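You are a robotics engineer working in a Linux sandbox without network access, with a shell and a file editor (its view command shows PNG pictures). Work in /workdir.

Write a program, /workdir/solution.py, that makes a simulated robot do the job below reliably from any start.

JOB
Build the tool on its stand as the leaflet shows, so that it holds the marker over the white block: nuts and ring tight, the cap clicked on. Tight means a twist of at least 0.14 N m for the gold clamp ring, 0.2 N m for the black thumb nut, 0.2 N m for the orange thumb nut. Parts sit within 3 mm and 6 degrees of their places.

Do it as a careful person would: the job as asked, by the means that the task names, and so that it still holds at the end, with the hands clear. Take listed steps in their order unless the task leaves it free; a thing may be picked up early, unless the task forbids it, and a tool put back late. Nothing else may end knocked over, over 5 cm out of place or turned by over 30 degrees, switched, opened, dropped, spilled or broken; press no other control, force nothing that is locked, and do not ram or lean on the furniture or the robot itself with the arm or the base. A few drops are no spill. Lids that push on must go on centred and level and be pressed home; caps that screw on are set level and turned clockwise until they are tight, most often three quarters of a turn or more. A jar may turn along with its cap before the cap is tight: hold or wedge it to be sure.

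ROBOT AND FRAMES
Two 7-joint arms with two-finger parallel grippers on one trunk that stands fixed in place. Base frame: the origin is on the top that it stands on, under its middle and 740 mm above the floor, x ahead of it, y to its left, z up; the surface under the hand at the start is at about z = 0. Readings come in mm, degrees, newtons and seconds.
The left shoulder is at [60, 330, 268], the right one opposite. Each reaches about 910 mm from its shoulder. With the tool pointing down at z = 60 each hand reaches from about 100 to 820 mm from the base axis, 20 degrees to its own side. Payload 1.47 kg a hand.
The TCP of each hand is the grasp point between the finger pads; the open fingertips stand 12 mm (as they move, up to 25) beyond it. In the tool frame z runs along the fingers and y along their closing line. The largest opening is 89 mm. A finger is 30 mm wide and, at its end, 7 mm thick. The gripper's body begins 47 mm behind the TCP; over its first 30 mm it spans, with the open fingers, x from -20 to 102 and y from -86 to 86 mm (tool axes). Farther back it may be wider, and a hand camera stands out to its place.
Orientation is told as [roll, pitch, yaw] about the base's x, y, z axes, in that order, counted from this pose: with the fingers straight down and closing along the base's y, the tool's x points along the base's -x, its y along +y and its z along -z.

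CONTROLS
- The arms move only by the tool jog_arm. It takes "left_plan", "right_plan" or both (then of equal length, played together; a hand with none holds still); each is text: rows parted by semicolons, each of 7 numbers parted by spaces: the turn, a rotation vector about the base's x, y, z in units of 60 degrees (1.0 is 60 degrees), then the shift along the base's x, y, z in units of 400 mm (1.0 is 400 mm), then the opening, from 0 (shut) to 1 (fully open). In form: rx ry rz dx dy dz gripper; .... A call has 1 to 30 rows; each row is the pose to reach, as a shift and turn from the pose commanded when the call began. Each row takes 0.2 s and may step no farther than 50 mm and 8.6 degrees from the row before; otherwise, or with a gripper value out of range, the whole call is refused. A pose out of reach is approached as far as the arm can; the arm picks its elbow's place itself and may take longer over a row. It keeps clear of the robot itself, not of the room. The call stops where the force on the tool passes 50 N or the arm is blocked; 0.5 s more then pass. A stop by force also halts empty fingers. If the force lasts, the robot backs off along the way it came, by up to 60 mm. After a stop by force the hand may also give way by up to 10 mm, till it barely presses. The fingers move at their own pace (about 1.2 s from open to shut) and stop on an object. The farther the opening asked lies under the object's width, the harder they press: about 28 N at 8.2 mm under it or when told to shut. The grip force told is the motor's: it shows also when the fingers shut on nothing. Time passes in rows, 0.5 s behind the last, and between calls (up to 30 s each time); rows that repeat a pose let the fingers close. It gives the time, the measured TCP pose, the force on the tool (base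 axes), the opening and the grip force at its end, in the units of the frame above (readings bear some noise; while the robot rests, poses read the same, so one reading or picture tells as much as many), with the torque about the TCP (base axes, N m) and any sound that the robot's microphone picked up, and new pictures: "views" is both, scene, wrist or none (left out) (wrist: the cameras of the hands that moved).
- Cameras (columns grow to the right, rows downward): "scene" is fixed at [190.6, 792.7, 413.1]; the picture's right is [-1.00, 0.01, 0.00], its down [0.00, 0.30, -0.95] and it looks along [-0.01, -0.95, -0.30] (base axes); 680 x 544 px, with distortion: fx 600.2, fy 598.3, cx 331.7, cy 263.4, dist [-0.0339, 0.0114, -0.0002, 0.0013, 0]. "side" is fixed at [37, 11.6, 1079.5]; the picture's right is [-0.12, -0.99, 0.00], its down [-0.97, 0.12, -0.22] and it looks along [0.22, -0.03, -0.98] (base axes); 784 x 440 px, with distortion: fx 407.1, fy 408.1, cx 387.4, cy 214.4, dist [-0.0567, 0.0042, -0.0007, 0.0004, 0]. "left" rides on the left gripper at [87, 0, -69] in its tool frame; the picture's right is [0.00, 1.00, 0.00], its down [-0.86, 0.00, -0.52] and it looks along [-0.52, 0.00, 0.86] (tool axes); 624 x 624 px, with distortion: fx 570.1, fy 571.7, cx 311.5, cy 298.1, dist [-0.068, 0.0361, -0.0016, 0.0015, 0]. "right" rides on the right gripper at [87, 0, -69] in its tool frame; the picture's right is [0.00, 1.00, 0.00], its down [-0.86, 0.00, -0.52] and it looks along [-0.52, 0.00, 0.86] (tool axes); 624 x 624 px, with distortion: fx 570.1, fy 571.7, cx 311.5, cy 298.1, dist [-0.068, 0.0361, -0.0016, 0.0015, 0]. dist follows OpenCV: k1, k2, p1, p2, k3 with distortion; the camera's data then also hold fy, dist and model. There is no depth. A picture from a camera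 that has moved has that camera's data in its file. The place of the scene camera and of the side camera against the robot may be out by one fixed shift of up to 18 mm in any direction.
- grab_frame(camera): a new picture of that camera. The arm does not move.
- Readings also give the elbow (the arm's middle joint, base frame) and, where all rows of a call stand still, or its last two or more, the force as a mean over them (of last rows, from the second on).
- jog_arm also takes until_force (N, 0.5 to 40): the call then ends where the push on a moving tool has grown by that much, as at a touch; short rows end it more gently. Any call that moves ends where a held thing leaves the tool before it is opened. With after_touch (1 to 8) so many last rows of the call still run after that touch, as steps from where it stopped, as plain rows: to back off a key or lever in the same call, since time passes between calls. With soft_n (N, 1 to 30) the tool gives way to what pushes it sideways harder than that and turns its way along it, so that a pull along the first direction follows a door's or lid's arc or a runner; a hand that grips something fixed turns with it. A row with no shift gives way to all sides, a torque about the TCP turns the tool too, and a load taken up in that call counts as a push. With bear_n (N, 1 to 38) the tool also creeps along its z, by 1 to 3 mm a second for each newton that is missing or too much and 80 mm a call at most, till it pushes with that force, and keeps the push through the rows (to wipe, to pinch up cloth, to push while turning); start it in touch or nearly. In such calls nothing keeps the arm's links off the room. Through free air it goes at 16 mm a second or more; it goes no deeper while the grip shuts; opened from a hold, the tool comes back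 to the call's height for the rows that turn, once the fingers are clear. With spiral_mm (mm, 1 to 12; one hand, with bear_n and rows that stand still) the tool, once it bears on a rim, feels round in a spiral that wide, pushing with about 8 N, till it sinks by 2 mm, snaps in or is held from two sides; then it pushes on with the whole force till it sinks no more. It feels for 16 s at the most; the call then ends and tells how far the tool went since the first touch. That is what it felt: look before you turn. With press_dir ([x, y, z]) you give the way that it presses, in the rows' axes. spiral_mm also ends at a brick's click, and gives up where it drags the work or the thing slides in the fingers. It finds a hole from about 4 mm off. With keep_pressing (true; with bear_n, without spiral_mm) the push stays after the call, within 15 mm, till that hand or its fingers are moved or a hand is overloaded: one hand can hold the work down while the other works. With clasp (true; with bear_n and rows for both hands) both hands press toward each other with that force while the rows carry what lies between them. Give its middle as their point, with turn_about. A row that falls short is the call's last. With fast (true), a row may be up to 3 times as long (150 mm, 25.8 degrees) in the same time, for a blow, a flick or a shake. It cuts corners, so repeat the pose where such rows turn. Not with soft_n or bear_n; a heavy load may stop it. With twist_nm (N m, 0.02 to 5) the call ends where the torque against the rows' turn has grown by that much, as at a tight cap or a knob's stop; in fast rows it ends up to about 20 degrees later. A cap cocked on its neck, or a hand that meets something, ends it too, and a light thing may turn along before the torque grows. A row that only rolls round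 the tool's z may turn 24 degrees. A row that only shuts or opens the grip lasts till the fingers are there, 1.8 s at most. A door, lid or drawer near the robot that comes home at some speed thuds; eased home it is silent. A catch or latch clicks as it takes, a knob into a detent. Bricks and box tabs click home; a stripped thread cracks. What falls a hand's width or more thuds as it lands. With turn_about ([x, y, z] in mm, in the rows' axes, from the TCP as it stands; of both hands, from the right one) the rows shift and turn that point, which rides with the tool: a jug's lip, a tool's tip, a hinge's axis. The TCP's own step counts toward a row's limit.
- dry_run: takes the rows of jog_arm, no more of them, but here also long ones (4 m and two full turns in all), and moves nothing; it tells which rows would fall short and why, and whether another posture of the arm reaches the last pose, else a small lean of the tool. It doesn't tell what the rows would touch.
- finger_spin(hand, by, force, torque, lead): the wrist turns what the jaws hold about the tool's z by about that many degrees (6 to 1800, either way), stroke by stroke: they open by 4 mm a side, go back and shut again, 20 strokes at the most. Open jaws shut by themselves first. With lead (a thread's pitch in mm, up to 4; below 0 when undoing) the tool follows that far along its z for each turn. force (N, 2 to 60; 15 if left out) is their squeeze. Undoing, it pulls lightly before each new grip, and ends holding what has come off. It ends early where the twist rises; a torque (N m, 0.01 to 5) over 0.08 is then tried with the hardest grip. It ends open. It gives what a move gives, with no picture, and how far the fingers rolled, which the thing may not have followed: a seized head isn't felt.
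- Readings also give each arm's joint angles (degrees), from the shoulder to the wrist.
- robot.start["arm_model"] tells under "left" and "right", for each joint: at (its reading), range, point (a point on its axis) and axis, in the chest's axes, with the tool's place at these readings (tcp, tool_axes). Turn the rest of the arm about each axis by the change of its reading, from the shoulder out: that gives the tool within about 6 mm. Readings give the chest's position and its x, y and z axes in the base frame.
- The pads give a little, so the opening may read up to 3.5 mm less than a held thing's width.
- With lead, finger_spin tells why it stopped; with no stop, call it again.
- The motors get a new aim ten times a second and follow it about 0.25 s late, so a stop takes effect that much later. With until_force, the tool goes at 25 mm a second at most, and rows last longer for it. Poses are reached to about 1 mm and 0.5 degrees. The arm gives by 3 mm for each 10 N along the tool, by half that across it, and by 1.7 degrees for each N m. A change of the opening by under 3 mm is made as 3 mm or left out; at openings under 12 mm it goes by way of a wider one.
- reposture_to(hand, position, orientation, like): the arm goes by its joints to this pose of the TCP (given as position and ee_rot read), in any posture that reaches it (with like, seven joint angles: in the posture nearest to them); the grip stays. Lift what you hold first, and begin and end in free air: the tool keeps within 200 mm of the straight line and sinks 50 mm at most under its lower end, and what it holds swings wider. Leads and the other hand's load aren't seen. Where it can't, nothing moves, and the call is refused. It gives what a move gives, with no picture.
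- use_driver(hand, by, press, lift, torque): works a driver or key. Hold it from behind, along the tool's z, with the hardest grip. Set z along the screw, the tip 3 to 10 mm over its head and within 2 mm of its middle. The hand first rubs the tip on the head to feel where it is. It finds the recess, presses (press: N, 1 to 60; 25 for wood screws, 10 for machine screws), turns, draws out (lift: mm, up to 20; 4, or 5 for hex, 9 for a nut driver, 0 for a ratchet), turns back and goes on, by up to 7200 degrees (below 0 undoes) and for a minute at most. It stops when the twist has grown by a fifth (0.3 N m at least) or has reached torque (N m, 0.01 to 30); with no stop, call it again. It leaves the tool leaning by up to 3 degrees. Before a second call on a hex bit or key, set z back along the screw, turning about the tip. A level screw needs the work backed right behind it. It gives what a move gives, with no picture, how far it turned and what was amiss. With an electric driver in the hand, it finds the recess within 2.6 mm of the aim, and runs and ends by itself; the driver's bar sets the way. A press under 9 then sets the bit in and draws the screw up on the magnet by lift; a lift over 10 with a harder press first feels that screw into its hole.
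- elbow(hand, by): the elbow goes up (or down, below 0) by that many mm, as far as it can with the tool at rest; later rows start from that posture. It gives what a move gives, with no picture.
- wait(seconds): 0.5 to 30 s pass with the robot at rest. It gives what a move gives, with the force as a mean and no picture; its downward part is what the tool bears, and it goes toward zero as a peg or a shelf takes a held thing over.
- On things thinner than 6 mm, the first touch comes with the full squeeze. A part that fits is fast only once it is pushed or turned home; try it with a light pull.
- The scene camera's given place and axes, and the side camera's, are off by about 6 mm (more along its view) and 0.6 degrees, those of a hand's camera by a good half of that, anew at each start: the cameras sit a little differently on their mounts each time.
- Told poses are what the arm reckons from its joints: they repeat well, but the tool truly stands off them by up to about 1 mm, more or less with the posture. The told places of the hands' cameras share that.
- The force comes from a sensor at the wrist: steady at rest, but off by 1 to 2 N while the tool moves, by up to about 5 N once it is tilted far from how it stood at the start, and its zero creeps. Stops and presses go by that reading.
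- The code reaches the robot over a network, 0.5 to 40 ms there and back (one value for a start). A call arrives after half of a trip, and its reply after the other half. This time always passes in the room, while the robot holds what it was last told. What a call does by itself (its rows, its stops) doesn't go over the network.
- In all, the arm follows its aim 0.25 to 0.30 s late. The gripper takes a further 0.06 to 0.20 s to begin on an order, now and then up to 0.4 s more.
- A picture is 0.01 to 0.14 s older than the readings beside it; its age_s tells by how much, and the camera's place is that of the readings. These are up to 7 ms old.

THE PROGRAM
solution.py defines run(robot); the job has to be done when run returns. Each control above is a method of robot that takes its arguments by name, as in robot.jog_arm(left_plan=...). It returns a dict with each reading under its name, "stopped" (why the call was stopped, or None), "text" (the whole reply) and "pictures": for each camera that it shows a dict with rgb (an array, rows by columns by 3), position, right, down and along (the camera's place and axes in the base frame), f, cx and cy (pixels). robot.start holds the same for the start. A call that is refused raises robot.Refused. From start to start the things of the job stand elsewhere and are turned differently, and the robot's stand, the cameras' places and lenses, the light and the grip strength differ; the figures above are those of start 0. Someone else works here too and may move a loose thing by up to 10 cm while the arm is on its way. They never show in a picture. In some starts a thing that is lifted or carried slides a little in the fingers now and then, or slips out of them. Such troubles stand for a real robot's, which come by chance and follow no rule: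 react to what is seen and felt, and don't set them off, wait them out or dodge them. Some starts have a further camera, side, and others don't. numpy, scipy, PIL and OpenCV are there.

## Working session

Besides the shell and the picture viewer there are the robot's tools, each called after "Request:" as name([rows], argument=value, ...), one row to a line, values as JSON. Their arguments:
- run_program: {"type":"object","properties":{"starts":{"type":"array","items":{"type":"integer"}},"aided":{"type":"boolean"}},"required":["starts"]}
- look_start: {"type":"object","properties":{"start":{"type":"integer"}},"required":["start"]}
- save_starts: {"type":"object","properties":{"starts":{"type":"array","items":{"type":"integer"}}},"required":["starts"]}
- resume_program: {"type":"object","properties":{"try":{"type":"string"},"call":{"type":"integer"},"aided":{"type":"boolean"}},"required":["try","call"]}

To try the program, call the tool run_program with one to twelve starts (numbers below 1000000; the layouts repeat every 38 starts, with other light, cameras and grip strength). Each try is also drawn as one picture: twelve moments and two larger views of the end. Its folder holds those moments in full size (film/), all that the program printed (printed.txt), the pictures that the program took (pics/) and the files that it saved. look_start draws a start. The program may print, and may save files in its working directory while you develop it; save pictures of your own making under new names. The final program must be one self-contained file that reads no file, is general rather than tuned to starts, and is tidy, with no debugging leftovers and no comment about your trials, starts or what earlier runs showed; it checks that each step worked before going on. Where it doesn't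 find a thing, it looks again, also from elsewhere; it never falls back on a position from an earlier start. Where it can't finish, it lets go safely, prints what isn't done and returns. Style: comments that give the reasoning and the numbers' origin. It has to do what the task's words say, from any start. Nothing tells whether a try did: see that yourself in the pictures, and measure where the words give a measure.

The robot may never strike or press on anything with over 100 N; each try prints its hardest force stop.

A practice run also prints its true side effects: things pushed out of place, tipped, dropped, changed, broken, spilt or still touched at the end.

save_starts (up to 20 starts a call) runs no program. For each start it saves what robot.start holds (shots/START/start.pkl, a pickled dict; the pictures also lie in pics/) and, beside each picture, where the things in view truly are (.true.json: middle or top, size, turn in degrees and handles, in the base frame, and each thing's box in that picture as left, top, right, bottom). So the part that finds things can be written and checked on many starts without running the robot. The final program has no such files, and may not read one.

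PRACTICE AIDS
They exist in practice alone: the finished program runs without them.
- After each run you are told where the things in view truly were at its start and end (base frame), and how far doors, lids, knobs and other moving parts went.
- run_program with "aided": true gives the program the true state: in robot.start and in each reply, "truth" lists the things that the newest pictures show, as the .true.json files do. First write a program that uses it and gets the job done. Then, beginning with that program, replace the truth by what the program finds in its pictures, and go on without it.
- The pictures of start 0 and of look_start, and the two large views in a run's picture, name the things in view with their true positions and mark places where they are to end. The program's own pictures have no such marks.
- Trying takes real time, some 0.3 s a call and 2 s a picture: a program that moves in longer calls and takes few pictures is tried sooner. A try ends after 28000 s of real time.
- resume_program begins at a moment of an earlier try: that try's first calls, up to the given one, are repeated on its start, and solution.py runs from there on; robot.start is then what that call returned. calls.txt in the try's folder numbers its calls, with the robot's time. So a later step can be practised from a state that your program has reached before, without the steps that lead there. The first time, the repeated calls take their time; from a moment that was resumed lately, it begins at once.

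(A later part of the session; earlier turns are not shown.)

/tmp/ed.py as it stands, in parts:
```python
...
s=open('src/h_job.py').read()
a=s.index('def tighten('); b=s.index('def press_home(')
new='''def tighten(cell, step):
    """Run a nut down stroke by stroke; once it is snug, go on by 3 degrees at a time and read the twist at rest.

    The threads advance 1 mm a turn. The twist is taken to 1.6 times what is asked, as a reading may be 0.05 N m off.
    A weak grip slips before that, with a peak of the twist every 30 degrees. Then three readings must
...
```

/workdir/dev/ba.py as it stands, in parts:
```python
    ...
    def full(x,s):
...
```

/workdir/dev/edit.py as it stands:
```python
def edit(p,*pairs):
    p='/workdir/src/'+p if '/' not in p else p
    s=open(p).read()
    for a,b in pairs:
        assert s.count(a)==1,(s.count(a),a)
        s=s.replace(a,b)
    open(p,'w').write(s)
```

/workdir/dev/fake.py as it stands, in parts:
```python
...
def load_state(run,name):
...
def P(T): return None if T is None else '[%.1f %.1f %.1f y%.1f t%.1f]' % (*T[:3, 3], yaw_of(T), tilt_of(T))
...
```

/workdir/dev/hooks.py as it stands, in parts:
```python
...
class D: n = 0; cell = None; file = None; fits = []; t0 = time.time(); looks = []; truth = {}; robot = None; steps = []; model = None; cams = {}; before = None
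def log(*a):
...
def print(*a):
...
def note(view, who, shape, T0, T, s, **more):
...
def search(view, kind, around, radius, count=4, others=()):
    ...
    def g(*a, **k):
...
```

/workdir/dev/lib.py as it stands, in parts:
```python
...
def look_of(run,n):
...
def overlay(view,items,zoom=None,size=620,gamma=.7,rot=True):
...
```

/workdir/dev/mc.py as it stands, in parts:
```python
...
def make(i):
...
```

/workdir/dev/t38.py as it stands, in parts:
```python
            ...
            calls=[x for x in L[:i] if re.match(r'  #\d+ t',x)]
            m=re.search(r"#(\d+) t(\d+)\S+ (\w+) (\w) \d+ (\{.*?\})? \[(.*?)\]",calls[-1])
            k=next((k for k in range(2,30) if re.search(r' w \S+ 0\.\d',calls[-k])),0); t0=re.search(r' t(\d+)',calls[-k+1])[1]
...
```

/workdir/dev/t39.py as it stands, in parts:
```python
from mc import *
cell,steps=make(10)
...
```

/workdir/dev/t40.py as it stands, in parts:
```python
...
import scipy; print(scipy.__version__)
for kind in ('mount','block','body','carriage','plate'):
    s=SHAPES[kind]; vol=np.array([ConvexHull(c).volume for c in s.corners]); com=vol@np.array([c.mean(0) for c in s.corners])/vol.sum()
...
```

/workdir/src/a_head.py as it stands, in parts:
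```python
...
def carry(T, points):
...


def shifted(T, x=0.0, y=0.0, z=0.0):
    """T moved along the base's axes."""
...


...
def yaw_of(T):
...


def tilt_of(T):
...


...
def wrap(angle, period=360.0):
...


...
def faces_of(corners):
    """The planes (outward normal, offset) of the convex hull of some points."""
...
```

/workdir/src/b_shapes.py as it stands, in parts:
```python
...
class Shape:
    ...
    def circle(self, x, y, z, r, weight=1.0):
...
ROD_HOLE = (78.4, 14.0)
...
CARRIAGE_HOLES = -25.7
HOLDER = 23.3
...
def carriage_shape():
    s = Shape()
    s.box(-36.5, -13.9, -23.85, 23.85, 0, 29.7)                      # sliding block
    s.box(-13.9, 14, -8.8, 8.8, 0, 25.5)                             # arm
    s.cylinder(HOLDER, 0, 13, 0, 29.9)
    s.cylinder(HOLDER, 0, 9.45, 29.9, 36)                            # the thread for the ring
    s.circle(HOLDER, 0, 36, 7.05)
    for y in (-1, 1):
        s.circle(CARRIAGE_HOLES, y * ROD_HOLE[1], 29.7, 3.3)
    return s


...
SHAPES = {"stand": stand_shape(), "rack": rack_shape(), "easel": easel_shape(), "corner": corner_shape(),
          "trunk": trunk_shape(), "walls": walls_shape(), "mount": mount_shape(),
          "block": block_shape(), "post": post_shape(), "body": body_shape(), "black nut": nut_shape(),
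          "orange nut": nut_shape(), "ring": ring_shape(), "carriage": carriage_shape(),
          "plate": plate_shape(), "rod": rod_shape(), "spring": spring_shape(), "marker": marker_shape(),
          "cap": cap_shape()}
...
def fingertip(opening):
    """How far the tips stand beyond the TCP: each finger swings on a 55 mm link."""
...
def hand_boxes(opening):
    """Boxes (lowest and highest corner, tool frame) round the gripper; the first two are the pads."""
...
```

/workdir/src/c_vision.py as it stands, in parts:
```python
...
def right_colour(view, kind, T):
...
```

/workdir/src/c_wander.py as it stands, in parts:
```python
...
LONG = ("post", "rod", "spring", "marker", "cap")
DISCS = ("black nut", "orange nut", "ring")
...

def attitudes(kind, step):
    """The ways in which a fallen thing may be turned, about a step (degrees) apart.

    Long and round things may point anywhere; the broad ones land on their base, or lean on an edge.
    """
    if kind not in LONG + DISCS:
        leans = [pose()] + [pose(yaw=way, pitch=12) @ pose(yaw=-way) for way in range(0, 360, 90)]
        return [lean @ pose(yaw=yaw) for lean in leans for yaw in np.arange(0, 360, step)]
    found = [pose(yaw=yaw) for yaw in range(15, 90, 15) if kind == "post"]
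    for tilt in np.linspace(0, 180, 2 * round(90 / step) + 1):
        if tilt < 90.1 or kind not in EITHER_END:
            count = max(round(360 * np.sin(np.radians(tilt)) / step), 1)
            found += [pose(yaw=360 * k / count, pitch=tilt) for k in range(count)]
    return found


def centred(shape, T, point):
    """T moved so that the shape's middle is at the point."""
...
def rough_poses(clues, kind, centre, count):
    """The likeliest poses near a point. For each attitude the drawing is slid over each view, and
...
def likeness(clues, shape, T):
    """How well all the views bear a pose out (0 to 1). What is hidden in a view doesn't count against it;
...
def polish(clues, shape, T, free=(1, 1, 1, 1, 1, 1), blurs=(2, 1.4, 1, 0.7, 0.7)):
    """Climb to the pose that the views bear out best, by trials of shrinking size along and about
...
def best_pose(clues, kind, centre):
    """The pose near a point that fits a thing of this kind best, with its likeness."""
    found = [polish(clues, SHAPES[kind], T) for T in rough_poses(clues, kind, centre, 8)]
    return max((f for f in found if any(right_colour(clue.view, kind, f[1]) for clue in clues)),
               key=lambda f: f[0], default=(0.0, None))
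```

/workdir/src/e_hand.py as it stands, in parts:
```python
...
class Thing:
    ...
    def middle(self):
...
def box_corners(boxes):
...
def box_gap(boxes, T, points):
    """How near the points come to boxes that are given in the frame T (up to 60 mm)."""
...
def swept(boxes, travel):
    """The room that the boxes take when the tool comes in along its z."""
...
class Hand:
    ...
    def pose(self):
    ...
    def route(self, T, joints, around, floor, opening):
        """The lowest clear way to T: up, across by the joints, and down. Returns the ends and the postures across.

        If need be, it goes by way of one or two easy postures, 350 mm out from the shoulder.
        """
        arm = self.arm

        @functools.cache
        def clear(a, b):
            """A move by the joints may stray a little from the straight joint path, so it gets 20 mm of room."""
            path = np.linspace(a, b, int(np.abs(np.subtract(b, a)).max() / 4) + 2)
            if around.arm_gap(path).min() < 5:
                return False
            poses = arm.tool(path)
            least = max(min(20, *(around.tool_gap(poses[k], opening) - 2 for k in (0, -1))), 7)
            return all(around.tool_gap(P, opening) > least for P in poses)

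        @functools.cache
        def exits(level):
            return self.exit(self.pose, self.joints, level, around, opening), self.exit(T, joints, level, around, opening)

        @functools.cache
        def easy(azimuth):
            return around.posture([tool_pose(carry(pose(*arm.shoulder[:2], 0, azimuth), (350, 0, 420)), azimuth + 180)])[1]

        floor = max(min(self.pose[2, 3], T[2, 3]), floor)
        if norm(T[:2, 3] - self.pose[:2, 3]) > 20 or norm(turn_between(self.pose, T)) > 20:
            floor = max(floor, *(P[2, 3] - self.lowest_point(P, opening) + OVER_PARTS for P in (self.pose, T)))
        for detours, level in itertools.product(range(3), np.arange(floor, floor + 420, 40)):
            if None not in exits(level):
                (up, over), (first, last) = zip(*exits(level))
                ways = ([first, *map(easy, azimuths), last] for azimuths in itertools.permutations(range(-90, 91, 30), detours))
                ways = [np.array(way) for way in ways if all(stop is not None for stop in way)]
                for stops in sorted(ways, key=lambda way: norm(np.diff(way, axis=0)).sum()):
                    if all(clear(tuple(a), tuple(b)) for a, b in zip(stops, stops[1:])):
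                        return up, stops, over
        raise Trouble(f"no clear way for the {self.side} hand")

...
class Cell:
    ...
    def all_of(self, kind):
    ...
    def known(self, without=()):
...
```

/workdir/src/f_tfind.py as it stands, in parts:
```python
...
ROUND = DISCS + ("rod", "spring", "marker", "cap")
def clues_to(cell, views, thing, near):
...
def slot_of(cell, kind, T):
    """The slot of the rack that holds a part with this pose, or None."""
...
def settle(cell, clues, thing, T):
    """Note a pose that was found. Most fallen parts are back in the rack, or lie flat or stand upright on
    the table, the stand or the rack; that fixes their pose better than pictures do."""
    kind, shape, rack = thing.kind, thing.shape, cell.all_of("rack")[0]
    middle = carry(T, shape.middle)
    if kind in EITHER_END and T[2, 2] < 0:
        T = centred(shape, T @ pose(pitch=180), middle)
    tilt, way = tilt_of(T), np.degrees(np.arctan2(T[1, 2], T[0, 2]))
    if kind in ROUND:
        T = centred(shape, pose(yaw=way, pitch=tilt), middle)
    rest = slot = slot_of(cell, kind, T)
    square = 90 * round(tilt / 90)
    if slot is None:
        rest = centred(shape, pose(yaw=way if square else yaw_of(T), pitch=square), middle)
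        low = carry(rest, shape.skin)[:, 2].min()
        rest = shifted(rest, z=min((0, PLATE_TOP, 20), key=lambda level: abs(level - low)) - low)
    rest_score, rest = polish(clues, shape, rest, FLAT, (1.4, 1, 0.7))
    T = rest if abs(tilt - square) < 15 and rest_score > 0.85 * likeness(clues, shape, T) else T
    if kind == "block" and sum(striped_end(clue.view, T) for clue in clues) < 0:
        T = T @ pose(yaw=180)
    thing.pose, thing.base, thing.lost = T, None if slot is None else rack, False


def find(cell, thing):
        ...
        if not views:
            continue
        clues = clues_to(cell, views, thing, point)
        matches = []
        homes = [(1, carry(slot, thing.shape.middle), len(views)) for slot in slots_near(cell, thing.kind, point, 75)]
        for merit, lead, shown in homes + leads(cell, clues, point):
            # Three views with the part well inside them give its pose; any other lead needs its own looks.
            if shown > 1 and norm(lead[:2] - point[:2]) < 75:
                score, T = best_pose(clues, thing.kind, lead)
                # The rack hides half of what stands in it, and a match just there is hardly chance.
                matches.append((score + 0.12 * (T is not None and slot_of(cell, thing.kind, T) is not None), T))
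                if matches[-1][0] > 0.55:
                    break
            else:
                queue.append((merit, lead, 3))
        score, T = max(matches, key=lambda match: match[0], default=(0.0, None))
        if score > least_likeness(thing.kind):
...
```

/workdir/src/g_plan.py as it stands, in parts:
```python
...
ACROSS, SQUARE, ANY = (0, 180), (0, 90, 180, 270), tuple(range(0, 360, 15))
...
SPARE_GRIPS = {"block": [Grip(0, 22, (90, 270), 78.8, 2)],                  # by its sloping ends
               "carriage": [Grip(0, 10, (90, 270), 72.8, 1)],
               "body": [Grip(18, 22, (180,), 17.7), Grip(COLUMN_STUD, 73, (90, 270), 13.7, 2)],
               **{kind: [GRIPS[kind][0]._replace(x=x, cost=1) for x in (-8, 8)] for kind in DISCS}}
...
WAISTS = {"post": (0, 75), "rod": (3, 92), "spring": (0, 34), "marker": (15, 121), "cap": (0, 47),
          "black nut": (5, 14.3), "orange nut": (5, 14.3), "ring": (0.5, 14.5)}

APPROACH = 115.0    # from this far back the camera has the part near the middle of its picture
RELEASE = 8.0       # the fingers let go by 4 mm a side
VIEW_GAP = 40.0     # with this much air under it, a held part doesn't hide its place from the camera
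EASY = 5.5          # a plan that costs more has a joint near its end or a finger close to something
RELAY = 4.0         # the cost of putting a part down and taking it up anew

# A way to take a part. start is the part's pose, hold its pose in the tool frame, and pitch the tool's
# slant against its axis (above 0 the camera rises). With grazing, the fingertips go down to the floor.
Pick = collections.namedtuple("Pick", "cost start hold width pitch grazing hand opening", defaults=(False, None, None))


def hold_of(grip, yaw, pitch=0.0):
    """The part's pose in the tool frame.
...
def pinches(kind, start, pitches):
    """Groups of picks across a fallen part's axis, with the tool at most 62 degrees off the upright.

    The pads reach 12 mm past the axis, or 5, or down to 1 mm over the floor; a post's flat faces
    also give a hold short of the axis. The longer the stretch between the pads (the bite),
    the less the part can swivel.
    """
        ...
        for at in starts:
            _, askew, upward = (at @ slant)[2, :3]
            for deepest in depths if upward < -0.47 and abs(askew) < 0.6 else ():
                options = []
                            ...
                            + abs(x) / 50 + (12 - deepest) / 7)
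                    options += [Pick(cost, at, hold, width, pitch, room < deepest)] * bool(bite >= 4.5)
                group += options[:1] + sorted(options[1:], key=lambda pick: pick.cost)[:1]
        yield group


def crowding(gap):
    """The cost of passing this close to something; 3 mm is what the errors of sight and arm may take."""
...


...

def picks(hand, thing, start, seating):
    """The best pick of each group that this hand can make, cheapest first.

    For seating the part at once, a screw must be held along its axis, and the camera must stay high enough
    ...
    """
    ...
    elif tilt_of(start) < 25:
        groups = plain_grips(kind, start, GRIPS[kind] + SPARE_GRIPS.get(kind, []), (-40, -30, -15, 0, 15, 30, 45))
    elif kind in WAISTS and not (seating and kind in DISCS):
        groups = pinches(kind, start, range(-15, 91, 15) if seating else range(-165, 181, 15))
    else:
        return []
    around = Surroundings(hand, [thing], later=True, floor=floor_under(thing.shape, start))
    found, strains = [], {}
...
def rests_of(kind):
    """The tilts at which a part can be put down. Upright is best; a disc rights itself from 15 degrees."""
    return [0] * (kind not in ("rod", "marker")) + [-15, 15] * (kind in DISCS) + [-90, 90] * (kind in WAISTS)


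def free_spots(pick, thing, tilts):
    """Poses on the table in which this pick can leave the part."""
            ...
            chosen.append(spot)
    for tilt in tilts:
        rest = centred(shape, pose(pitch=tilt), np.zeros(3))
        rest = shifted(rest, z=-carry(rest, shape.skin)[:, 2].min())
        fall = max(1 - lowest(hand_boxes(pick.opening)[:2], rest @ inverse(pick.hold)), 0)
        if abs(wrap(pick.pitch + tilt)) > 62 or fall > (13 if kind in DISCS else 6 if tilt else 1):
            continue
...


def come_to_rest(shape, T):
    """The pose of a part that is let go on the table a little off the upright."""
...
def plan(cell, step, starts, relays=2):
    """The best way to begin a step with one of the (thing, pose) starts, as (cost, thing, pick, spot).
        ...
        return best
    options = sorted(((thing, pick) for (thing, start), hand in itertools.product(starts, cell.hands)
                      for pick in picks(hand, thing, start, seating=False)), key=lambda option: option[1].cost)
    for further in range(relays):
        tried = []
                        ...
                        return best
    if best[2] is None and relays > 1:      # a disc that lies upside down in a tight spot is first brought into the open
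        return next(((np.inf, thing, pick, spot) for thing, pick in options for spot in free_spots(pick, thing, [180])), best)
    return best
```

```bash
cd /workdir/dev; grep -n "^UP\|UP\b" ../src/*.py | head; python - <<'EOF'
from edit import edit
edit('c_wander.py',
('''def attitudes(kind, step):
    """The ways in which a fallen thing may be turned, about a step (degrees) apart.

    Long and round things may point anywhere; the broad ones land on their base, or lean on an edge.
    """
    if kind not in LONG + DISCS:
        leans = [pose()] + [pose(yaw=way, pitch=12) @ pose(yaw=-way) for way in range(0, 360, 90)]
        return [lean @ pose(yaw=yaw) for lean in leans for yaw in np.arange(0, 360, step)]
''','''@functools.cache
def rests(kind):
    """The attitudes in which a thing can lie on a level top, upright first.

    A broad one lies on any face of its hull that has the middle of its mass over it, and not high over it.
    """
    if kind in LONG + DISCS:
        return [pose(pitch=pitch) for pitch in (0, 90, 180, 270)]
    corners, found = SHAPES[kind].corners, [pose()]
    faces = faces_of(np.concatenate(corners))
    centre = np.average([c.mean(0) for c in corners], 0, [ConvexHull(c).volume for c in corners])
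    for height, x, y, z in sorted((-face @ np.r_[centre, 1], *-face[:3]) for face in faces):
        stable = height < 45 and (faces @ np.r_[centre - height * np.array([x, y, z]), 1]).max() < 0.05
        # The plate is the same either way up.
        if stable and all(rest[2, :3] @ (x, y, abs(z) if kind == "plate" else z) < 0.87 for rest in found):
            found.append(pose(pitch=np.degrees(np.arccos(z))) @ pose(yaw=np.degrees(np.arctan2(y, -x))))
    return found


def attitudes(kind, step):
    """The ways in which a fallen thing may be turned, about a step (degrees) apart.

    Long and round things may point anywhere; the broad ones come to rest on a face, or lean on an edge of their base.
    """
    if kind not in LONG + DISCS:
        leans = [pose(pitch=12) @ pose(yaw=way) for way in range(0, 360, 90)]
        return [pose(yaw=yaw) @ attitude for attitude in rests(kind) + leans for yaw in np.arange(0, 360, step)]
'''))
edit('f_tfind.py',
('''    tilt, way = tilt_of(T), np.degrees(np.arctan2(T[1, 2], T[0, 2]))
    if kind in ROUND:
        T = centred(shape, pose(yaw=way, pitch=tilt), middle)
    rest = slot = slot_of(cell, kind, T)
    square = 90 * round(tilt / 90)
    if slot is None:
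        rest = centred(shape, pose(yaw=way if square else yaw_of(T), pitch=square), middle)
''','''    if kind in ROUND:
        T = centred(shape, pose(yaw=np.degrees(np.arctan2(T[1, 2], T[0, 2])), pitch=tilt_of(T)), middle)
    rest = slot = slot_of(cell, kind, T)
    if slot is None:
        attitude = max(rests(kind), key=lambda attitude: attitude[2] @ T[2])
        rest = centred(shape, pose(yaw=yaw_of(T @ attitude.T)) @ attitude, middle)
'''),
('''    T = rest if abs(tilt - square) < 15 and rest_score > 0.85 * likeness(clues, shape, T) else T
    if kind == "block" and sum''','''    T = rest if abs(tilt_of(T) - tilt_of(rest)) < 15 and rest_score > 0.85 * likeness(clues, shape, T) else T
    if kind == "block" and tilt_of(T) < 25 and sum'''))
EOF
cat > t41.py <<'EOF'
"""re-run best_pose on logged finds of broad parts"""
from fake import *
import re,time
for k in ('mount','block','body','carriage','plate'): print(k,[r[2,:3].round(2).tolist() for r in rests(k)])
runs=sorted(glob.glob('/workdir/runs/0[34]*_start*/log.txt'))
for f in runs:
    run=f.split('/')[-2]; L=open(f).read().split('\n')
    for i,l in enumerate(L):
        mm=re.match(r' > find (mount|block|body|carriage|plate)',l)
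        if not mm: continue
        kind=mm[1]; n=int([re.match(r'  #(\d+)',x) for x in L[:i] if re.match(r'  #(\d+)',x)][-1][1])
        j=next((j for j in range(i,len(L)) if 'FOUND' in L[j] or L[j].startswith('STEP')),None)
        if j is None or 'FOUND' not in L[j]: continue
        bp=[x for x in L[i:j] if 'best_pose' in x]
        jj=max(k for k in range(i,j) if 'leads' in L[k]); prev=max([i]+[k for k in range(i,jj) if 'leads' in L[k]])
        looks=[int(re.match(r'  #(\d+)',x)[1]) for x in L[prev:jj] if ' look ' in x]
        best=max(bp[-3:],key=lambda x:float(re.search(r'\] (\d\.\d\d)',x)[1])); c=np.array(re.search(r'\[(.*?)\]',best)[1].split(),float)
        try: cell,steps=load_state(run,'find%d'%n); views=[look_of(run,k) for k in looks]
        except Exception as e: print(run,n,'skip',repr(e)[:60]); continue
        thing=[t for t in cell.all_of(kind)][0]; clues=clues_to(cell,views,thing,c); t0=time.time()
        found=sorted((polish(clues,SHAPES[kind],T) for T in rough_poses(clues,kind,c,8)),key=lambda f:-f[0])
        print(run,n,kind,'old',best.split(']',1)[1],'new',' '.join('%.2f/t%.0f'%(s,tilt_of(T)) for s,T in found[:5]),'%.0fs'%(time.time()-t0),flush=True)
EOF
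timeout 550 python t41.py
```

```text
../src/h_job.py:7:UP = (0.0, 0.0, 1.0)
../src/h_job.py:144:    hand.enter(UP)
mount [[0.0, 0.0, 1.0], [0.0, 0.0, -1.0], [0.55, -0.0, -0.83], [-0.55, 0.0, -0.83], [0.54, -0.81, -0.22], [0.96, -0.19, -0.22], [-0.96, -0.19, -0.22], [-0.54, -0.81, -0.22], [-0.54, 0.81, -0.22], [0.19, 0.96, -0.22], [0.81, 0.54, -0.22]]
block [[0.0, 0.0, 1.0], [-0.0, 0.28, -0.96], [-0.0, -1.0, 0.0], [-0.0, 1.0, 0.0], [-0.97, 0.0, -0.25], [0.97, 0.0, -0.25]]
body [[0.0, 0.0, 1.0], [0.05, -0.98, -0.18], [0.05, 0.98, -0.18]]
carriage [[0.0, 0.0, 1.0], [0.12, -0.0, -0.99], [-0.27, -0.96, 0.0], [-0.27, 0.96, 0.0], [1.0, -0.0, 0.0]]
plate [[0.0, 0.0, 1.0], [-1.0, 0.0, 0.0], [1.0, -0.0, 0.0], [-0.0, -1.0, 0.0], [-0.0, 1.0, 0.0]]
031_start13 42 mount old  0.68 [146.5 -93.2 -1.0 y-168.6 t0.3] new 0.68/t0 0.68/t0 0.68/t0 0.68/t0 0.67/t0 5s
031_start14 147 body old  0.69 [437.2 268.1 -0.5 y74.2 t0.3] new 0.69/t0 0.30/t12 0.26/t10 0.23/t11 0.13/t14 4s
031_start14 698 plate old  0.65 [595.5 -189.3 -1.1 y-124.5 t0.3] new 0.65/t0 0.43/t0 0.25/t94 0.24/t1 0.24/t12 3s
033_start12 280 body old  0.72 [235.0 276.8 -0.3 y175.6 t0.2] new 0.72/t0 0.21/t101 0.21/t13 0.18/t9 0.12/t97 4s
033_start13 217 body old  0.68 [207.3 472.0 4.6 y-90.0 t14.5] new 0.68/t14 0.29/t10 0.17/t6 0.15/t14 0.14/t14 4s
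033_start13 557 carriage old  0.63 [258.6 30.0 -0.2 y-122.4 t2.1] new 0.65/t1 0.63/t0 0.57/t179 0.35/t5 0.34/t2 4s
033_start17 491 plate old  0.71 [244.6 -363.5 -1.3 y5.7 t0.3] new 0.71/t0 0.71/t0 0.71/t1 0.50/t0 0.35/t16 2s
033_start20 81 plate old  0.00 None new 0.38/t83 0.36/t83 0.32/t98 0.31/t86 0.31/t102 2s
033_start22 54 mount old  0.67 [265.4 62.1 10.9 y-179.4 t0.4] new 0.67/t0 0.66/t2 0.60/t174 0.60/t174 0.60/t174 4s
041_start28 65 block old  0.64 [117.8 37.1 -0.6 y166.9 t1.3] new 0.64/t1 0.50/t11 0.41/t8 0.41/t179 0.33/t175 2s
041_start33 48 mount old  0.66 [217.6 -266.7 -1.4 y44.2 t0.4] new 0.66/t0 0.66/t0 0.66/t0 0.66/t0 0.56/t6 4s
041_start37 182 body old  0.60 [487.2 301.3 0.1 y-176.2 t0.1] new 0.60/t0 0.13/t11 0.13/t102 0.13/t9 0.09/t99 3s
041_start37 201 body old  0.61 [485.2 300.6 0.0 y-176.0 t0.0] new 0.61/t0 0.19/t99 0.13/t10 0.11/t10 0.09/t100 3s
042_start42 70 block old  0.58 [12.0 126.1 -0.3 y-155.7 t1.3] new 0.58/t1 0.51/t10 0.48/t6 0.45/t2 0.44/t8 1s
042_start42 90 block old  0.68 [10.2 125.5 -0.9 y-155.5 t1.8] new 0.68/t2 0.56/t5 0.42/t177 0.40/t175 0.33/t14 2s
042_start42 111 block old  0.69 [5.0 129.1 -0.1 y-154.2 t1.8] new 0.69/t2 0.54/t3 0.50/t175 0.50/t171 0.41/t111 2s
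042_start42 128 block old  0.59 [2.9 130.3 -0.4 y-154.5 t0.7] new 0.59/t1 0.53/t7 0.51/t4 0.41/t7 0.41/t163 1s
042_start44 565 carriage old  0.69 [109.8 -142.6 -0.2 y121.4 t0.1] new 0.69/t0 0.59/t6 0.58/t179 0.53/t9 0.45/t176 3s
042_start44 604 carriage old  0.59 [158.9 -272.4 3.3 y-132.5 t5.9] new 0.61/t173 0.59/t6 0.47/t7 0.29/t3 0.25/t177 3s
042_start70 474 carriage old  0.59 [320.3 -237.0 -2.2 y7.7 t0.4] new 0.59/t0 0.51/t179 0.33/t1 0.29/t1 0.27/t5 3s
042_start72 53 mount old  0.70 [290.8 -78.8 -0.9 y-143.8 t0.5] new 0.70/t0 0.70/t0 0.70/t0 0.70/t0 0.70/t1 3s
042_start72 732 plate old  0.00 None new 0.00/t9 0.00/t9 0.00/t13 0.00/t90 0.00/t90 2s
```

```bash
cd /workdir/dev; cat > t42.py <<'EOF'
from fake import *
run='042_start44'; cell,steps=load_state(run,'find604')
import re
L=open(f'/workdir/runs/{run}/log.txt').read().split('\n'); i=next(k for k,l in enumerate(L) if l.startswith('  #604 '))
looks=[int(re.match(r'  #(\d+)',x)[1]) for x in L[i:i+30] if ' look ' in x][:3]; print(looks)
views=[look_of(run,k) for k in looks]; thing=cell.all_of('carriage')[0]; c=np.array([159,-272,16.]); clues=clues_to(cell,views,thing,c)
found=sorted((polish(clues,SHAPES['carriage'],T) for T in rough_poses(clues,'carriage',c,8)),key=lambda f:-f[0])
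print([(round(s,2),P(T)) for s,T in found[:3]])
def crop(v,T,draw):
    im=overlay(v,[('carriage',T)],zoom=25,size=400)
    if draw: return im
    import lib; keep=cv2.circle; cv2.circle=lambda *a,**k:None
    im=overlay(v,[('carriage',T)],zoom=25,size=400); cv2.circle=keep; return im
cv2.imwrite('/workdir/view/a.png',np.vstack([np.hstack([crop(v,found[k][1],d) for v in views]) for k,d in ((0,0),(0,1),(1,1))]))
EOF
timeout 550 python t42.py
```

```text
[607, 609, 611]
[(0.59, '[158.5 -272.8 3.7 y-132.4 t7.1]'), (0.59, '[158.8 -272.9 3.6 y-132.2 t6.6]'), (0.56, '[160.9 -270.3 33.3 y-132.2 t172.9]')]
```

View /workdir/view/a.png

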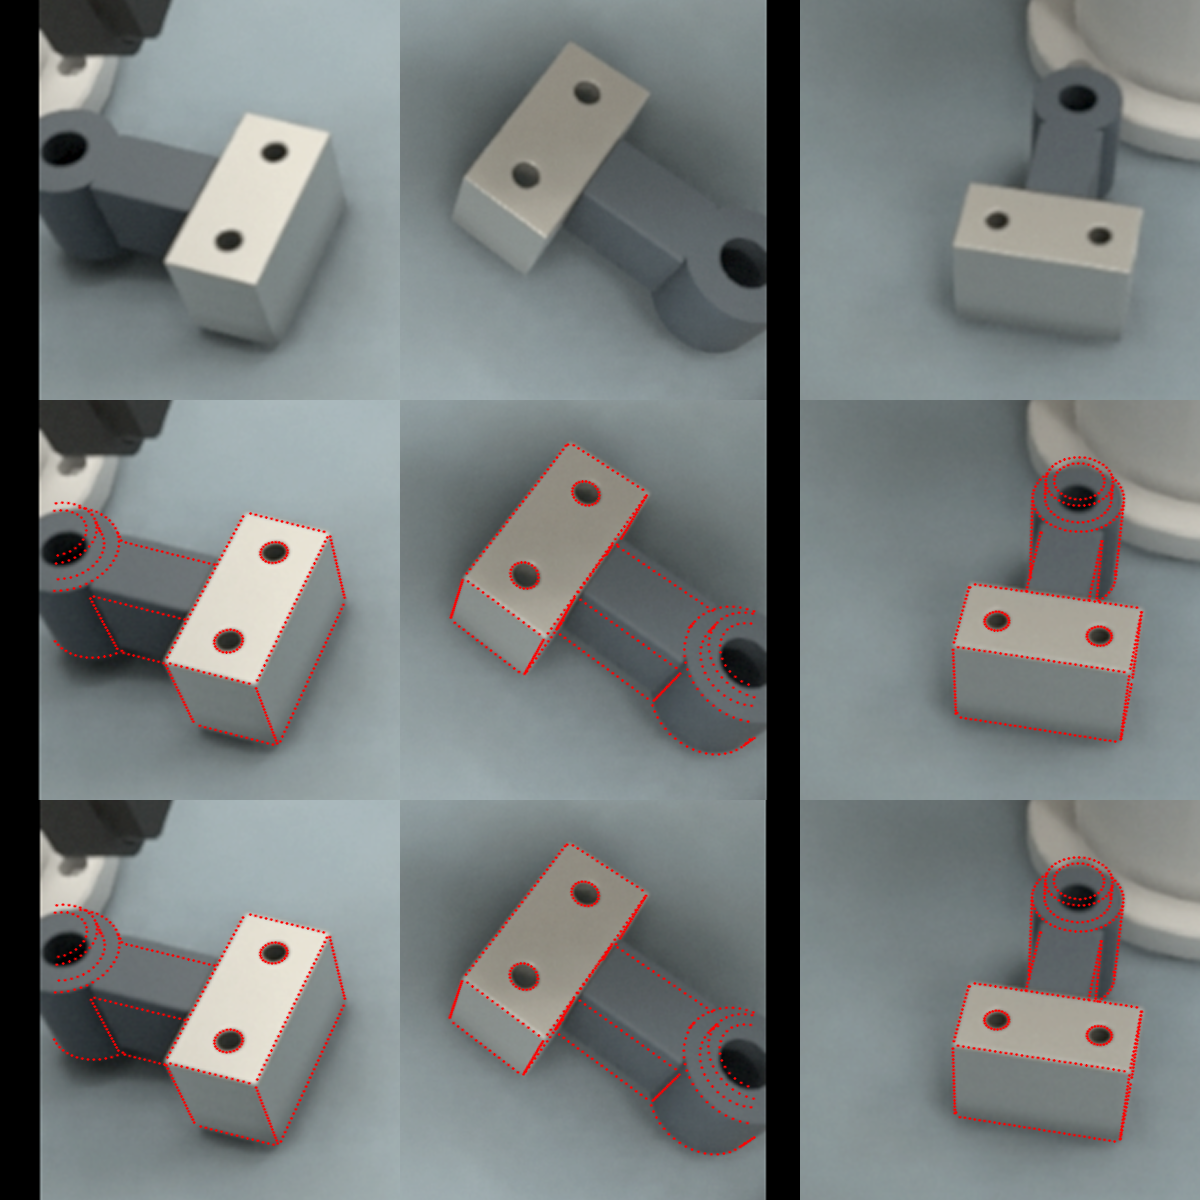

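```bash
cd /workdir/dev; python - <<'EOF'
from edit import edit
edit('b_shapes.py',
('''    s.circle(HOLDER, 0, 36, 7.05)
    for y in (-1, 1):
        s.circle(CARRIAGE_HOLES, y * ROD_HOLE[1], 29.7, 3.3)
''','''    s.circle(HOLDER, 0, 36, 7.05)
    s.circle(HOLDER, 0, 0, 5.6, 1.5)
    for y, z in itertools.product((-1, 1), (0, 29.7)):
        s.circle(CARRIAGE_HOLES, y * ROD_HOLE[1], z, 3.3)
'''))
edit('c_wander.py',
('''    """The pose near a point that fits a thing of this kind best, with its likeness."""
    found = [polish(clues, SHAPES[kind], T) for T in rough_poses(clues, kind, centre, 8)]
    return max((f for f in found if any(right_colour(clue.view, kind, f[1]) for clue in clues)),
               key=lambda f: f[0], default=(0.0, None))
''','''    """The pose near a point that fits a thing of this kind best, with its likeness.

    A broad thing looks much alike either way up, but then the wrong way is a few degrees off a stable rest.
    """
    def merit(score, T):
        off = np.degrees(np.arccos(min(nearest_rest(kind, T)[2] @ T[2], 1)))
        return score * (1 if kind in LONG + DISCS else 1 - min(off, 8) / 70)

    found = [polish(clues, SHAPES[kind], T) for T in rough_poses(clues, kind, centre, 8)]
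    return max((f for f in found if any(right_colour(clue.view, kind, f[1]) for clue in clues)),
               key=lambda f: merit(*f), default=(0.0, None))
'''),
('''def attitudes(kind, step):''','''def nearest_rest(kind, T):
    attitude = max(rests(kind), key=lambda attitude: attitude[2] @ T[2])
    return pose(yaw=yaw_of(T @ attitude.T)) @ attitude


def attitudes(kind, step):'''))
edit('f_tfind.py',
('''        attitude = max(rests(kind), key=lambda attitude: attitude[2] @ T[2])
        rest = centred(shape, pose(yaw=yaw_of(T @ attitude.T)) @ attitude, middle)
''','''        rest = centred(shape, nearest_rest(kind, T), middle)
'''))
EOF
sed -i "s/mm=re.match(r' > find (mount|block|body|carriage|plate)',l)/mm=re.match(r' > find (%s)'%sys.argv[1],l)/" t41.py; timeout 550 python t41.py carriage | tail -5
```

```text
plate [[0.0, 0.0, 1.0], [-1.0, 0.0, 0.0], [1.0, -0.0, 0.0], [-0.0, -1.0, 0.0], [-0.0, 1.0, 0.0]]
033_start13 557 carriage old  0.63 [258.6 30.0 -0.2 y-122.4 t2.1] new 0.65/t1 0.63/t0 0.57/t179 0.35/t5 0.34/t2 3s
042_start44 565 carriage old  0.69 [109.8 -142.6 -0.2 y121.4 t0.1] new 0.69/t0 0.60/t178 0.59/t6 0.53/t9 0.36/t177 3s
042_start44 604 carriage old  0.59 [158.9 -272.4 3.3 y-132.5 t5.9] new 0.69/t173 0.59/t6 0.47/t7 0.30/t89 0.29/t3 3s
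042_start70 474 carriage old  0.59 [320.3 -237.0 -2.2 y7.7 t0.4] new 0.59/t0 0.52/t176 0.33/t1 0.29/t1 0.27/t5 3s
```

```bash
cd /workdir/dev; python - <<'EOF'
from edit import edit
edit('g_plan.py',
('''          "black nut": (5, 14.3), "orange nut": (5, 14.3), "ring": (0.5, 14.5)}
''','''          "black nut": (5, 14.3), "orange nut": (5, 14.3), "ring": (0.5, 14.5)}
# A broad part that has tumbled is taken by opposite sides: a frame between them with its y across, and the width.
FLANKS = {"mount": [(pose(0, 0, 5, yaw), 55.6) for yaw in range(0, 180, 30)],
          "block": [(pose(0, 0, 16), 54), (pose(0, 3.5, 20.1, roll=90), 40.2)],
          "body": [(pose(76, 0, 12, 90), 50.7)],
          "carriage": [(pose(-25.2, 0, 15), 47.7), (pose(-25.2, 0, 14.85, roll=90), 29.7), (pose(0, 0, 15, 90), 72.8)],
          "plate": [(pose(0, 0, 6), 48), (pose(0, 0, 6, 90), 44)]}
'''),
('''RELAY = 4.0         # the cost of putting a part down and taking it up anew
''','''RELAY = 4.0         # the cost of putting a part down and taking it up anew
STEEP = -0.47       # a tool that is over 62 degrees off the upright has its wrist on the table
'''),
('''# slant against its axis (above 0 the camera rises). With grazing, the fingertips go down to the floor.
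Pick = collections.namedtuple("Pick", "cost start hold width pitch grazing hand opening", defaults=(False, None, None))
''','''# slant against its axis (above 0 the camera rises). With grazing, the fingertips go down to the floor.
# A part that can't be righted in one go is left in the attitude halfway.
Pick = collections.namedtuple("Pick", "cost start hold width pitch grazing halfway hand opening",
                              defaults=(False, None, None, None))
'''),
('''    """Groups of picks across a fallen part's axis, with the tool at most 62 degrees off the upright.
''','''    """Groups of picks across a fallen part's axis.
'''),
('''if upward < -0.47 and abs(askew) < 0.6 else ():''','''if upward < STEEP and abs(askew) < 0.6 else ():'''),
('''options += [Pick(cost, at, hold, width, pitch, room < deepest)] * bool(bite >= 4.5)''',
 '''options += [Pick(cost, at, hold, width, pitch, room < deepest, at)] * bool(bite >= 4.5)'''),
('''def crowding(gap):''','''def flank_grips(kind, start):
    """Groups of picks of a broad part that has tumbled.

    Each hold leaves the hand clear of the table in some of the part's rests, and so can turn it from one of
    them to another. From that follows how many such turns each rest is from upright.
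    """
    shape, ups, found = SHAPES[kind], np.array(rests(kind))[:, 2, :3], []
    for (frame, width), side, pitch in itertools.product(FLANKS[kind], ACROSS, range(0, 360, 15)):
        boxes = hand_boxes(width + 9)
        for depth, x in itertools.product((12, 7, 3), (0, -7, 7, -13, 13)):
            T = frame @ pose(yaw=side, pitch=pitch) @ pose(x=x, z=depth - fingertip(width))
            room = (carry(T, box_corners(boxes)) @ ups.T).min(0) - (shape.skin @ ups.T).min(0)
            fits = (room > 2) & (ups @ T[:3, 2] < STEEP) & (np.abs(ups @ T[:3, 1]) < 0.6)
            if fits.any() and box_gap(swept(boxes, APPROACH), T, shape.skin) > 2:
                found.append((fits, Pick((12 - depth) / 4 + abs(x) / 7, start, inverse(T), width, pitch)))
    fits, turns = np.array([fits for fits, _ in found]), np.r_[0, np.full(len(ups) - 1, 9)]
    for _ in range(3):
        onward = np.where(fits, turns, 9)
        turns = np.minimum(turns, np.where(fits, onward.min(1)[:, None] + 1, 9).min(0))
    groups = collections.defaultdict(list)
    for (_, pick), left in zip(found, onward):
        T, halfway = start @ inverse(pick.hold), rests(kind)[left.argmin()]
        steepness = max(T[2, 2], halfway[2, :3] @ pick.hold[2, :3])
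        if T[2, 2] < STEEP and abs(T[2, 1]) < 0.6:
            groups[T[:3, :3].tobytes()].append(pick._replace(cost=pick.cost + 8 * (1 + steepness) + 10 * left.min(), halfway=halfway))
    return groups.values()


def crowding(gap):'''),
('''def picks(hand, thing, start, seating):
    """The best pick of each group that this hand can make, cheapest first.
''','''def picks(hand, thing, start, seating, fineness=15):
    """The best pick of each group that this hand can make, cheapest first; their slants are so many degrees apart.
'''),
('''GRIPS[kind] + SPARE_GRIPS.get(kind, []), (-40, -30, -15, 0, 15, 30, 45))
    elif kind in WAISTS and not (seating and kind in DISCS):
        groups = pinches(kind, start, range(-15, 91, 15) if seating else range(-165, 181, 15))
    else:
        return []
''','''GRIPS[kind] + SPARE_GRIPS.get(kind, []), np.arange(-45, 46, fineness).clip(-40))
    elif seating:
        groups = pinches(kind, start, range(-15, 91, 15)) if kind in LONG else []
    else:
        groups = pinches(kind, start, range(-165, 195, fineness)) if kind in WAISTS else flank_grips(kind, start)
'''),
('''    """The tilts at which a part can be put down. Upright is best; a disc rights itself from 15 degrees."""
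    return [0] * (kind not in ("rod", "marker")) + [-15, 15] * (kind in DISCS) + [-90, 90] * (kind in WAISTS)
''','''    """The attitudes in which a part is put down. Upright is best; a disc rights itself from 15 degrees."""
    tilts = [0] * (kind not in ("rod", "marker")) + [-15, 15] * (kind in DISCS) + [-90, 90] * (kind in WAISTS)
    return [pose(pitch=tilt) for tilt in tilts]
'''),
('''def free_spots(pick, thing, tilts):''','''def free_spots(pick, thing, attitudes):'''),
('''    for tilt in tilts:
        rest = centred(shape, pose(pitch=tilt), np.zeros(3))
''','''    for attitude in attitudes:
        rest, tilt = centred(shape, attitude, np.zeros(3)), round(tilt_of(attitude))
'''),
('''        if abs(wrap(pick.pitch + tilt)) > 62 or fall >''','''        if rest[2, :3] @ pick.hold[2, :3] > STEEP or fall >'''),
('''    options = sorted(((thing, pick) for (thing, start), hand in itertools.product(starts, cell.hands)
                      for pick in picks(hand, thing, start, seating=False)), key=lambda option: option[1].cost)
''','''    for fineness in (15, 5)[:relays]:       # a tight spot may leave room for just one slant
        options = sorted(((thing, pick) for (thing, start), hand in itertools.product(starts, cell.hands)
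                          for pick in picks(hand, thing, start, False, fineness)), key=lambda option: option[1].cost)
        if options or best[2]:
            break
'''),
('''    if best[2] is None and relays > 1:      # a disc that lies upside down in a tight spot is first brought into the open
        return next(((np.inf, thing, pick, spot) for thing, pick in options for spot in free_spots(pick, thing, [180])), best)
''','''    if best[2] is None and relays > 1:      # it is first brought into the open, or turned part of the way
        return next(((np.inf, thing, pick, spot) for thing, pick in options if pick.halfway is not None
                     for spot in free_spots(pick, thing, [pick.halfway])), best)
'''))
EOF
cat > t43.py <<'EOF'
"""tumbled broad parts, offline"""
from mc import *
for i in map(int,sys.argv[2:]):
    cell,steps=make(i); rng=np.random.default_rng(i)
    for k,step in enumerate(steps):
        thing=[t for t in cell.all_of(step.kind) if not t.placed][0]
        if step.kind in FLANKS and re.search(sys.argv[1],step.kind):
            keep=thing.pose; shape=thing.shape
            pts=np.concatenate([carry(t.pose,t.shape.skin) for t in cell.known(without=[thing])]); tree=cKDTree(pts[:,:2])
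            for R in rests(step.kind)[1:6]:
                thing.pose=keep
                for n in range(999):
                    T=centred(shape,pose(yaw=rng.uniform(0,360))@R,np.r_[thing.middle[:2]+rng.normal(size=2)*(15+n/5),0]); T=shifted(T,z=-carry(T,shape.skin)[:,2].min())
                    if tree.query(carry(T,shape.skin)[:,:2])[0].min()>4: break
                thing.pose=T; out=[]; t0=time.time()
                for _ in range(5):
                    cost,th,pick,spot=plan(cell,step,[(thing,thing.pose)])
                    if pick is None: out.append('NONE'); break
                    out.append('%s%.1f w%.0f s%.0f'%(pick.hand.side[0],pick.cost,pick.width,180-tilt_of(pick.start@inverse(pick.hold)))+('' if spot is None else '>t%.0f s%.0f'%(tilt_of(spot),180-tilt_of(spot@inverse(pick.hold)))))
                    if spot is None: break
                    thing.pose=come_to_rest(shape,spot)
                print(i,step.kind,R[2,:3].round(2),P(T),' | '.join(out),'%.0fs'%(time.time()-t0),flush=True)
            thing.pose=keep
        step.note(thing,0)
EOF
sed -i 's/^from mc import \*/from mc import *\nimport re/' t43.py; timeout 550 python t43.py . 17
```

```text
17 mount [ 0.  0. -1.] [297.1 -189.1 33.2 y-55.8 t180.0] r15.0 w56 s30>t103 s47 | l10.5 w56 s18>t103 s18 | l10.5 w56 s18>t103 s18 | l10.5 w56 s18>t103 s18 | l10.5 w56 s18>t103 s18 44s
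17 mount [ 0.55 -0.   -0.83] [269.8 -187.5 33.8 y132.5 t146.5] l11.7 w56 s22>t103 s32 | l10.8 w56 s18>t103 s18 | l10.5 w56 s18>t103 s18 | l10.5 w56 s18>t103 s18 | l10.5 w56 s18>t103 s18 43s
17 mount [-0.55  0.   -0.83] [285.9 -178.4 33.8 y40.1 t146.5] r14.4 w56 s38>t103 s32 | l10.3 w56 s13>t103 s13 | l10.4 w56 s13>t103 s13 | l10.4 w56 s13>t103 s13 | l10.4 w56 s13>t103 s13 44s
17 mount [ 0.54 -0.81 -0.22] [258.3 -183.3 28.8 y9.8 t102.7] l10.3 w56 s13>t103 s13 | l10.3 w56 s13>t103 s13 | l10.3 w56 s13>t103 s13 | l10.3 w56 s13>t103 s13 | l10.3 w56 s13>t103 s13 49s
17 mount [ 0.96 -0.19 -0.22] [303.7 -171.9 28.8 y-43.0 t102.7] r13.6 w56 s11>t103 s33 | r10.2 w56 s4>t103 s4 | r10.1 w56 s4>t103 s4 | r10.0 w56 s4>t103 s4 | r10.0 w56 s4>t103 s4 53s
17 block [-0.    0.28 -0.96] [163.2 56.6 36.6 y154.5 t163.6] l14.7 w54 s34>t104 s46 | r10.4 w54 s16>t104 s16 | r10.0 w54 s1>t104 s1 | r10.0 w54 s1>t104 s1 | r10.0 w54 s1>t104 s1 32s
17 block [-0. -1.  0.] [168.7 44.0 27.0 y114.1 t90.0] l14.6 w40 s30>t104 s61 | r9.5 w54 s44>t0 s60 | r2.4 w54 s0 13s
17 block [-0.  1.  0.] [152.9 29.2 27.0 y23.4 t90.0] r15.8 w40 s30>t104 s61 | r10.3 w54 s14>t104 s14 | r10.0 w54 s1>t104 s1 | r10.0 w54 s1>t104 s1 | r10.0 w54 s1>t104 s1 34s
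17 block [-0.97  0.   -0.25] [143.6 -1.4 43.6 y-51.0 t104.3] l11.0 w54 s16>t104 s16 | r8.6 w54 s44>t0 s60 | r2.4 w54 s0 18s
17 block [ 0.97  0.   -0.25] [153.0 73.0 43.6 y-3.2 t104.3] l10.0 w54 s1>t104 s1 | l11.6 w54 s31>t104 s31 | r10.3 w54 s16>t104 s16 | r10.0 w54 s1>t104 s1 | r10.0 w54 s1>t104 s1 36s
17 body [ 0.05 -0.98 -0.18] [295.3 375.3 24.3 y147.7 t100.2] NONE 3s
17 body [ 0.05  0.98 -0.18] [283.6 260.9 24.3 y-170.1 t100.2] NONE 3s
17 carriage [ 0.12 -0.   -0.99] [445.0 41.2 34.0 y-124.8 t172.9] l17.6 w48 s23>t90 s60 | l10.0 w48 s60>t0 s30 | l1.5 w48 s0 9s
17 carriage [-0.27 -0.96  0.  ] [425.2 94.1 19.2 y-122.9 t90.0] NONE 6s
17 carriage [-0.27  0.96  0.  ] [409.4 45.9 19.2 y151.7 t90.0] NONE 7s
17 carriage [ 1. -0.  0.] [442.2 70.2 36.5 y47.2 t90.0] r12.3 w48 s0>t90 s0 | r12.3 w48 s0>t90 s0 | r12.3 w48 s0>t90 s0 | r12.3 w48 s0>t90 s0 | r12.3 w48 s0>t90 s0 21s
17 plate [-1.  0.  0.] [196.0 -452.5 22.0 y-57.1 t90.0] r10.1 w48 s30>t0 s60 | l0.0 w48 s0 4s
17 plate [ 1. -0.  0.] [219.9 -428.3 22.0 y30.5 t90.0] r11.3 w48 s30>t90 s30 | r10.0 w48 s0>t90 s0 | r10.0 w48 s0>t90 s0 | r10.0 w48 s0>t90 s0 | r10.0 w48 s0>t90 s0 16s
17 plate [-0. -1.  0.] [182.3 -448.8 24.0 y-59.9 t90.0] r8.8 w44 s30>t0 s60 | l0.0 w48 s0 3s
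17 plate [-0.  1.  0.] [190.4 -457.0 24.0 y-164.4 t90.0] r11.4 w44 s30>t90 s30 | r10.0 w44 s0>t90 s0 | r10.0 w44 s0>t90 s0 | r10.0 w44 s0>t90 s0 | r10.0 w44 s0>t90 s0 16s
```

```bash
cd /workdir/dev; cat > t44.py <<'EOF'
from mc import *
cell,steps=make(17)
for kind,j in (('carriage',2),('body',1)):
    thing=cell.all_of(kind)[0]; shape=thing.shape; R=rests(kind)[j]
    T=centred(shape,R,np.array([400,100,0.])); T=shifted(T,z=-carry(T,shape.skin)[:,2].min())
    G=list(flank_grips(kind,T)); print(kind,len(G),[(round(min(p.cost for p in g),1),g[0].width,g[0].pitch) for g in G])
    thing.pose=T
    for h in cell.hands: print([(round(p.cost,1),p.width,p.pitch) for p in picks(h,thing,T,False)])
EOF
timeout 550 python t44.py
```

```text
carriage 35 [(np.float64(98.0), 29.7, 120), (np.float64(98.0), 29.7, 135), (np.float64(98.0), 29.7, 150), (np.float64(98.0), 29.7, 165), (np.float64(98.0), 29.7, 180), (np.float64(98.0), 29.7, 195), (np.float64(98.0), 29.7, 210), (np.float64(98.0), 29.7, 225), (np.float64(17.3), 29.7, 135), (np.float64(15.9), 29.7, 150), (np.float64(98.0), 29.7, 165), (np.float64(98.0), 29.7, 180), (np.float64(98.0), 29.7, 195), (np.float64(98.0), 29.7, 210), (np.float64(98.0), 29.7, 225), (np.float64(98.0), 29.7, 240), (np.float64(98.0), 29.7, 255), (np.float64(25.4), 72.8, 30), (np.float64(24.4), 72.8, 45), (np.float64(26.3), 72.8, 60), (np.float64(102.3), 72.8, 75), (np.float64(99.2), 72.8, 90), (np.float64(98.2), 72.8, 105), (np.float64(97.2), 72.8, 120), (np.float64(96.7), 72.8, 135), (np.float64(5.1), 72.8, 150), (np.float64(5.1), 72.8, 210), (np.float64(3.6), 72.8, 225), (np.float64(6.2), 72.8, 240), (np.float64(98.2), 72.8, 255), (np.float64(99.2), 72.8, 270), (np.float64(102.3), 72.8, 285), (np.float64(105.2), 72.8, 300), (np.float64(26.7), 72.8, 315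), (np.float64(25.4), 72.8, 330)]
[(np.float64(98.3), 29.7, 195), (np.float64(98.3), 29.7, 165), (np.float64(98.3), 72.8, 120), (np.float64(98.7), 29.7, 210), (np.float64(98.7), 29.7, 150), (np.float64(98.8), 29.7, 195), (np.float64(98.8), 29.7, 165), (np.float64(98.8), 29.7, 210), (np.float64(99.1), 29.7, 180), (np.float64(99.1), 29.7, 180), (np.float64(99.3), 72.8, 105), (np.float64(99.8), 72.8, 255), (np.float64(100.5), 29.7, 225), (np.float64(100.5), 72.8, 270), (np.float64(102.2), 29.7, 135), (np.float64(102.2), 29.7, 225), (np.float64(102.7), 29.7, 240), (np.float64(104.3), 72.8, 285), (np.float64(104.4), 72.8, 90), (np.float64(111.9), 72.8, 300)]
[(np.float64(98.1), 29.7, 195), (np.float64(98.1), 29.7, 165), (np.float64(98.3), 29.7, 150), (np.float64(98.3), 29.7, 210), (np.float64(98.4), 29.7, 180), (np.float64(98.4), 29.7, 180), (np.float64(98.7), 72.8, 120), (np.float64(99.6), 72.8, 105), (np.float64(99.8), 29.7, 165), (np.float64(99.8), 29.7, 195), (np.float64(100.1), 72.8, 255), (np.float64(100.5), 72.8, 270), (np.float64(103.6), 72.8, 285), (np.float64(104.0), 29.7, 210), (np.float64(104.3), 72.8, 90), (np.float64(108.0), 29.7, 225), (np.float64(114.4), 72.8, 300)]
body 15 [(np.float64(109.0), 50.7, 30), (np.float64(103.7), 50.7, 45), (np.float64(102.0), 50.7, 60), (np.float64(100.1), 50.7, 75), (np.float64(98.0), 50.7, 90), (np.float64(95.9), 50.7, 105), (np.float64(95.0), 50.7, 120), (np.float64(94.4), 50.7, 135), (np.float64(95.0), 50.7, 240), (np.float64(95.9), 50.7, 255), (np.float64(98.0), 50.7, 270), (np.float64(100.1), 50.7, 285), (np.float64(102.0), 50.7, 300), (np.float64(103.7), 50.7, 315), (np.float64(104.9), 50.7, 330)]
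[(np.float64(97.2), 50.7, 120), (np.float64(97.9), 50.7, 255), (np.float64(98.0), 50.7, 105), (np.float64(100.0), 50.7, 270), (np.float64(100.0), 50.7, 90), (np.float64(102.5), 50.7, 75), (np.float64(102.5), 50.7, 285), (np.float64(106.1), 50.7, 300), (np.float64(106.1), 50.7, 60), (np.float64(112.2), 50.7, 315), (np.float64(112.2), 50.7, 45)]
[(np.float64(97.1), 50.7, 120), (np.float64(97.8), 50.7, 255), (np.float64(97.8), 50.7, 105), (np.float64(99.7), 50.7, 270), (np.float64(99.7), 50.7, 90), (np.float64(102.4), 50.7, 285), (np.float64(102.4), 50.7, 75), (np.float64(106.8), 50.7, 300), (np.float64(106.8), 50.7, 60), (np.float64(110.0), 50.7, 315), (np.float64(110.1), 50.7, 45)]
```

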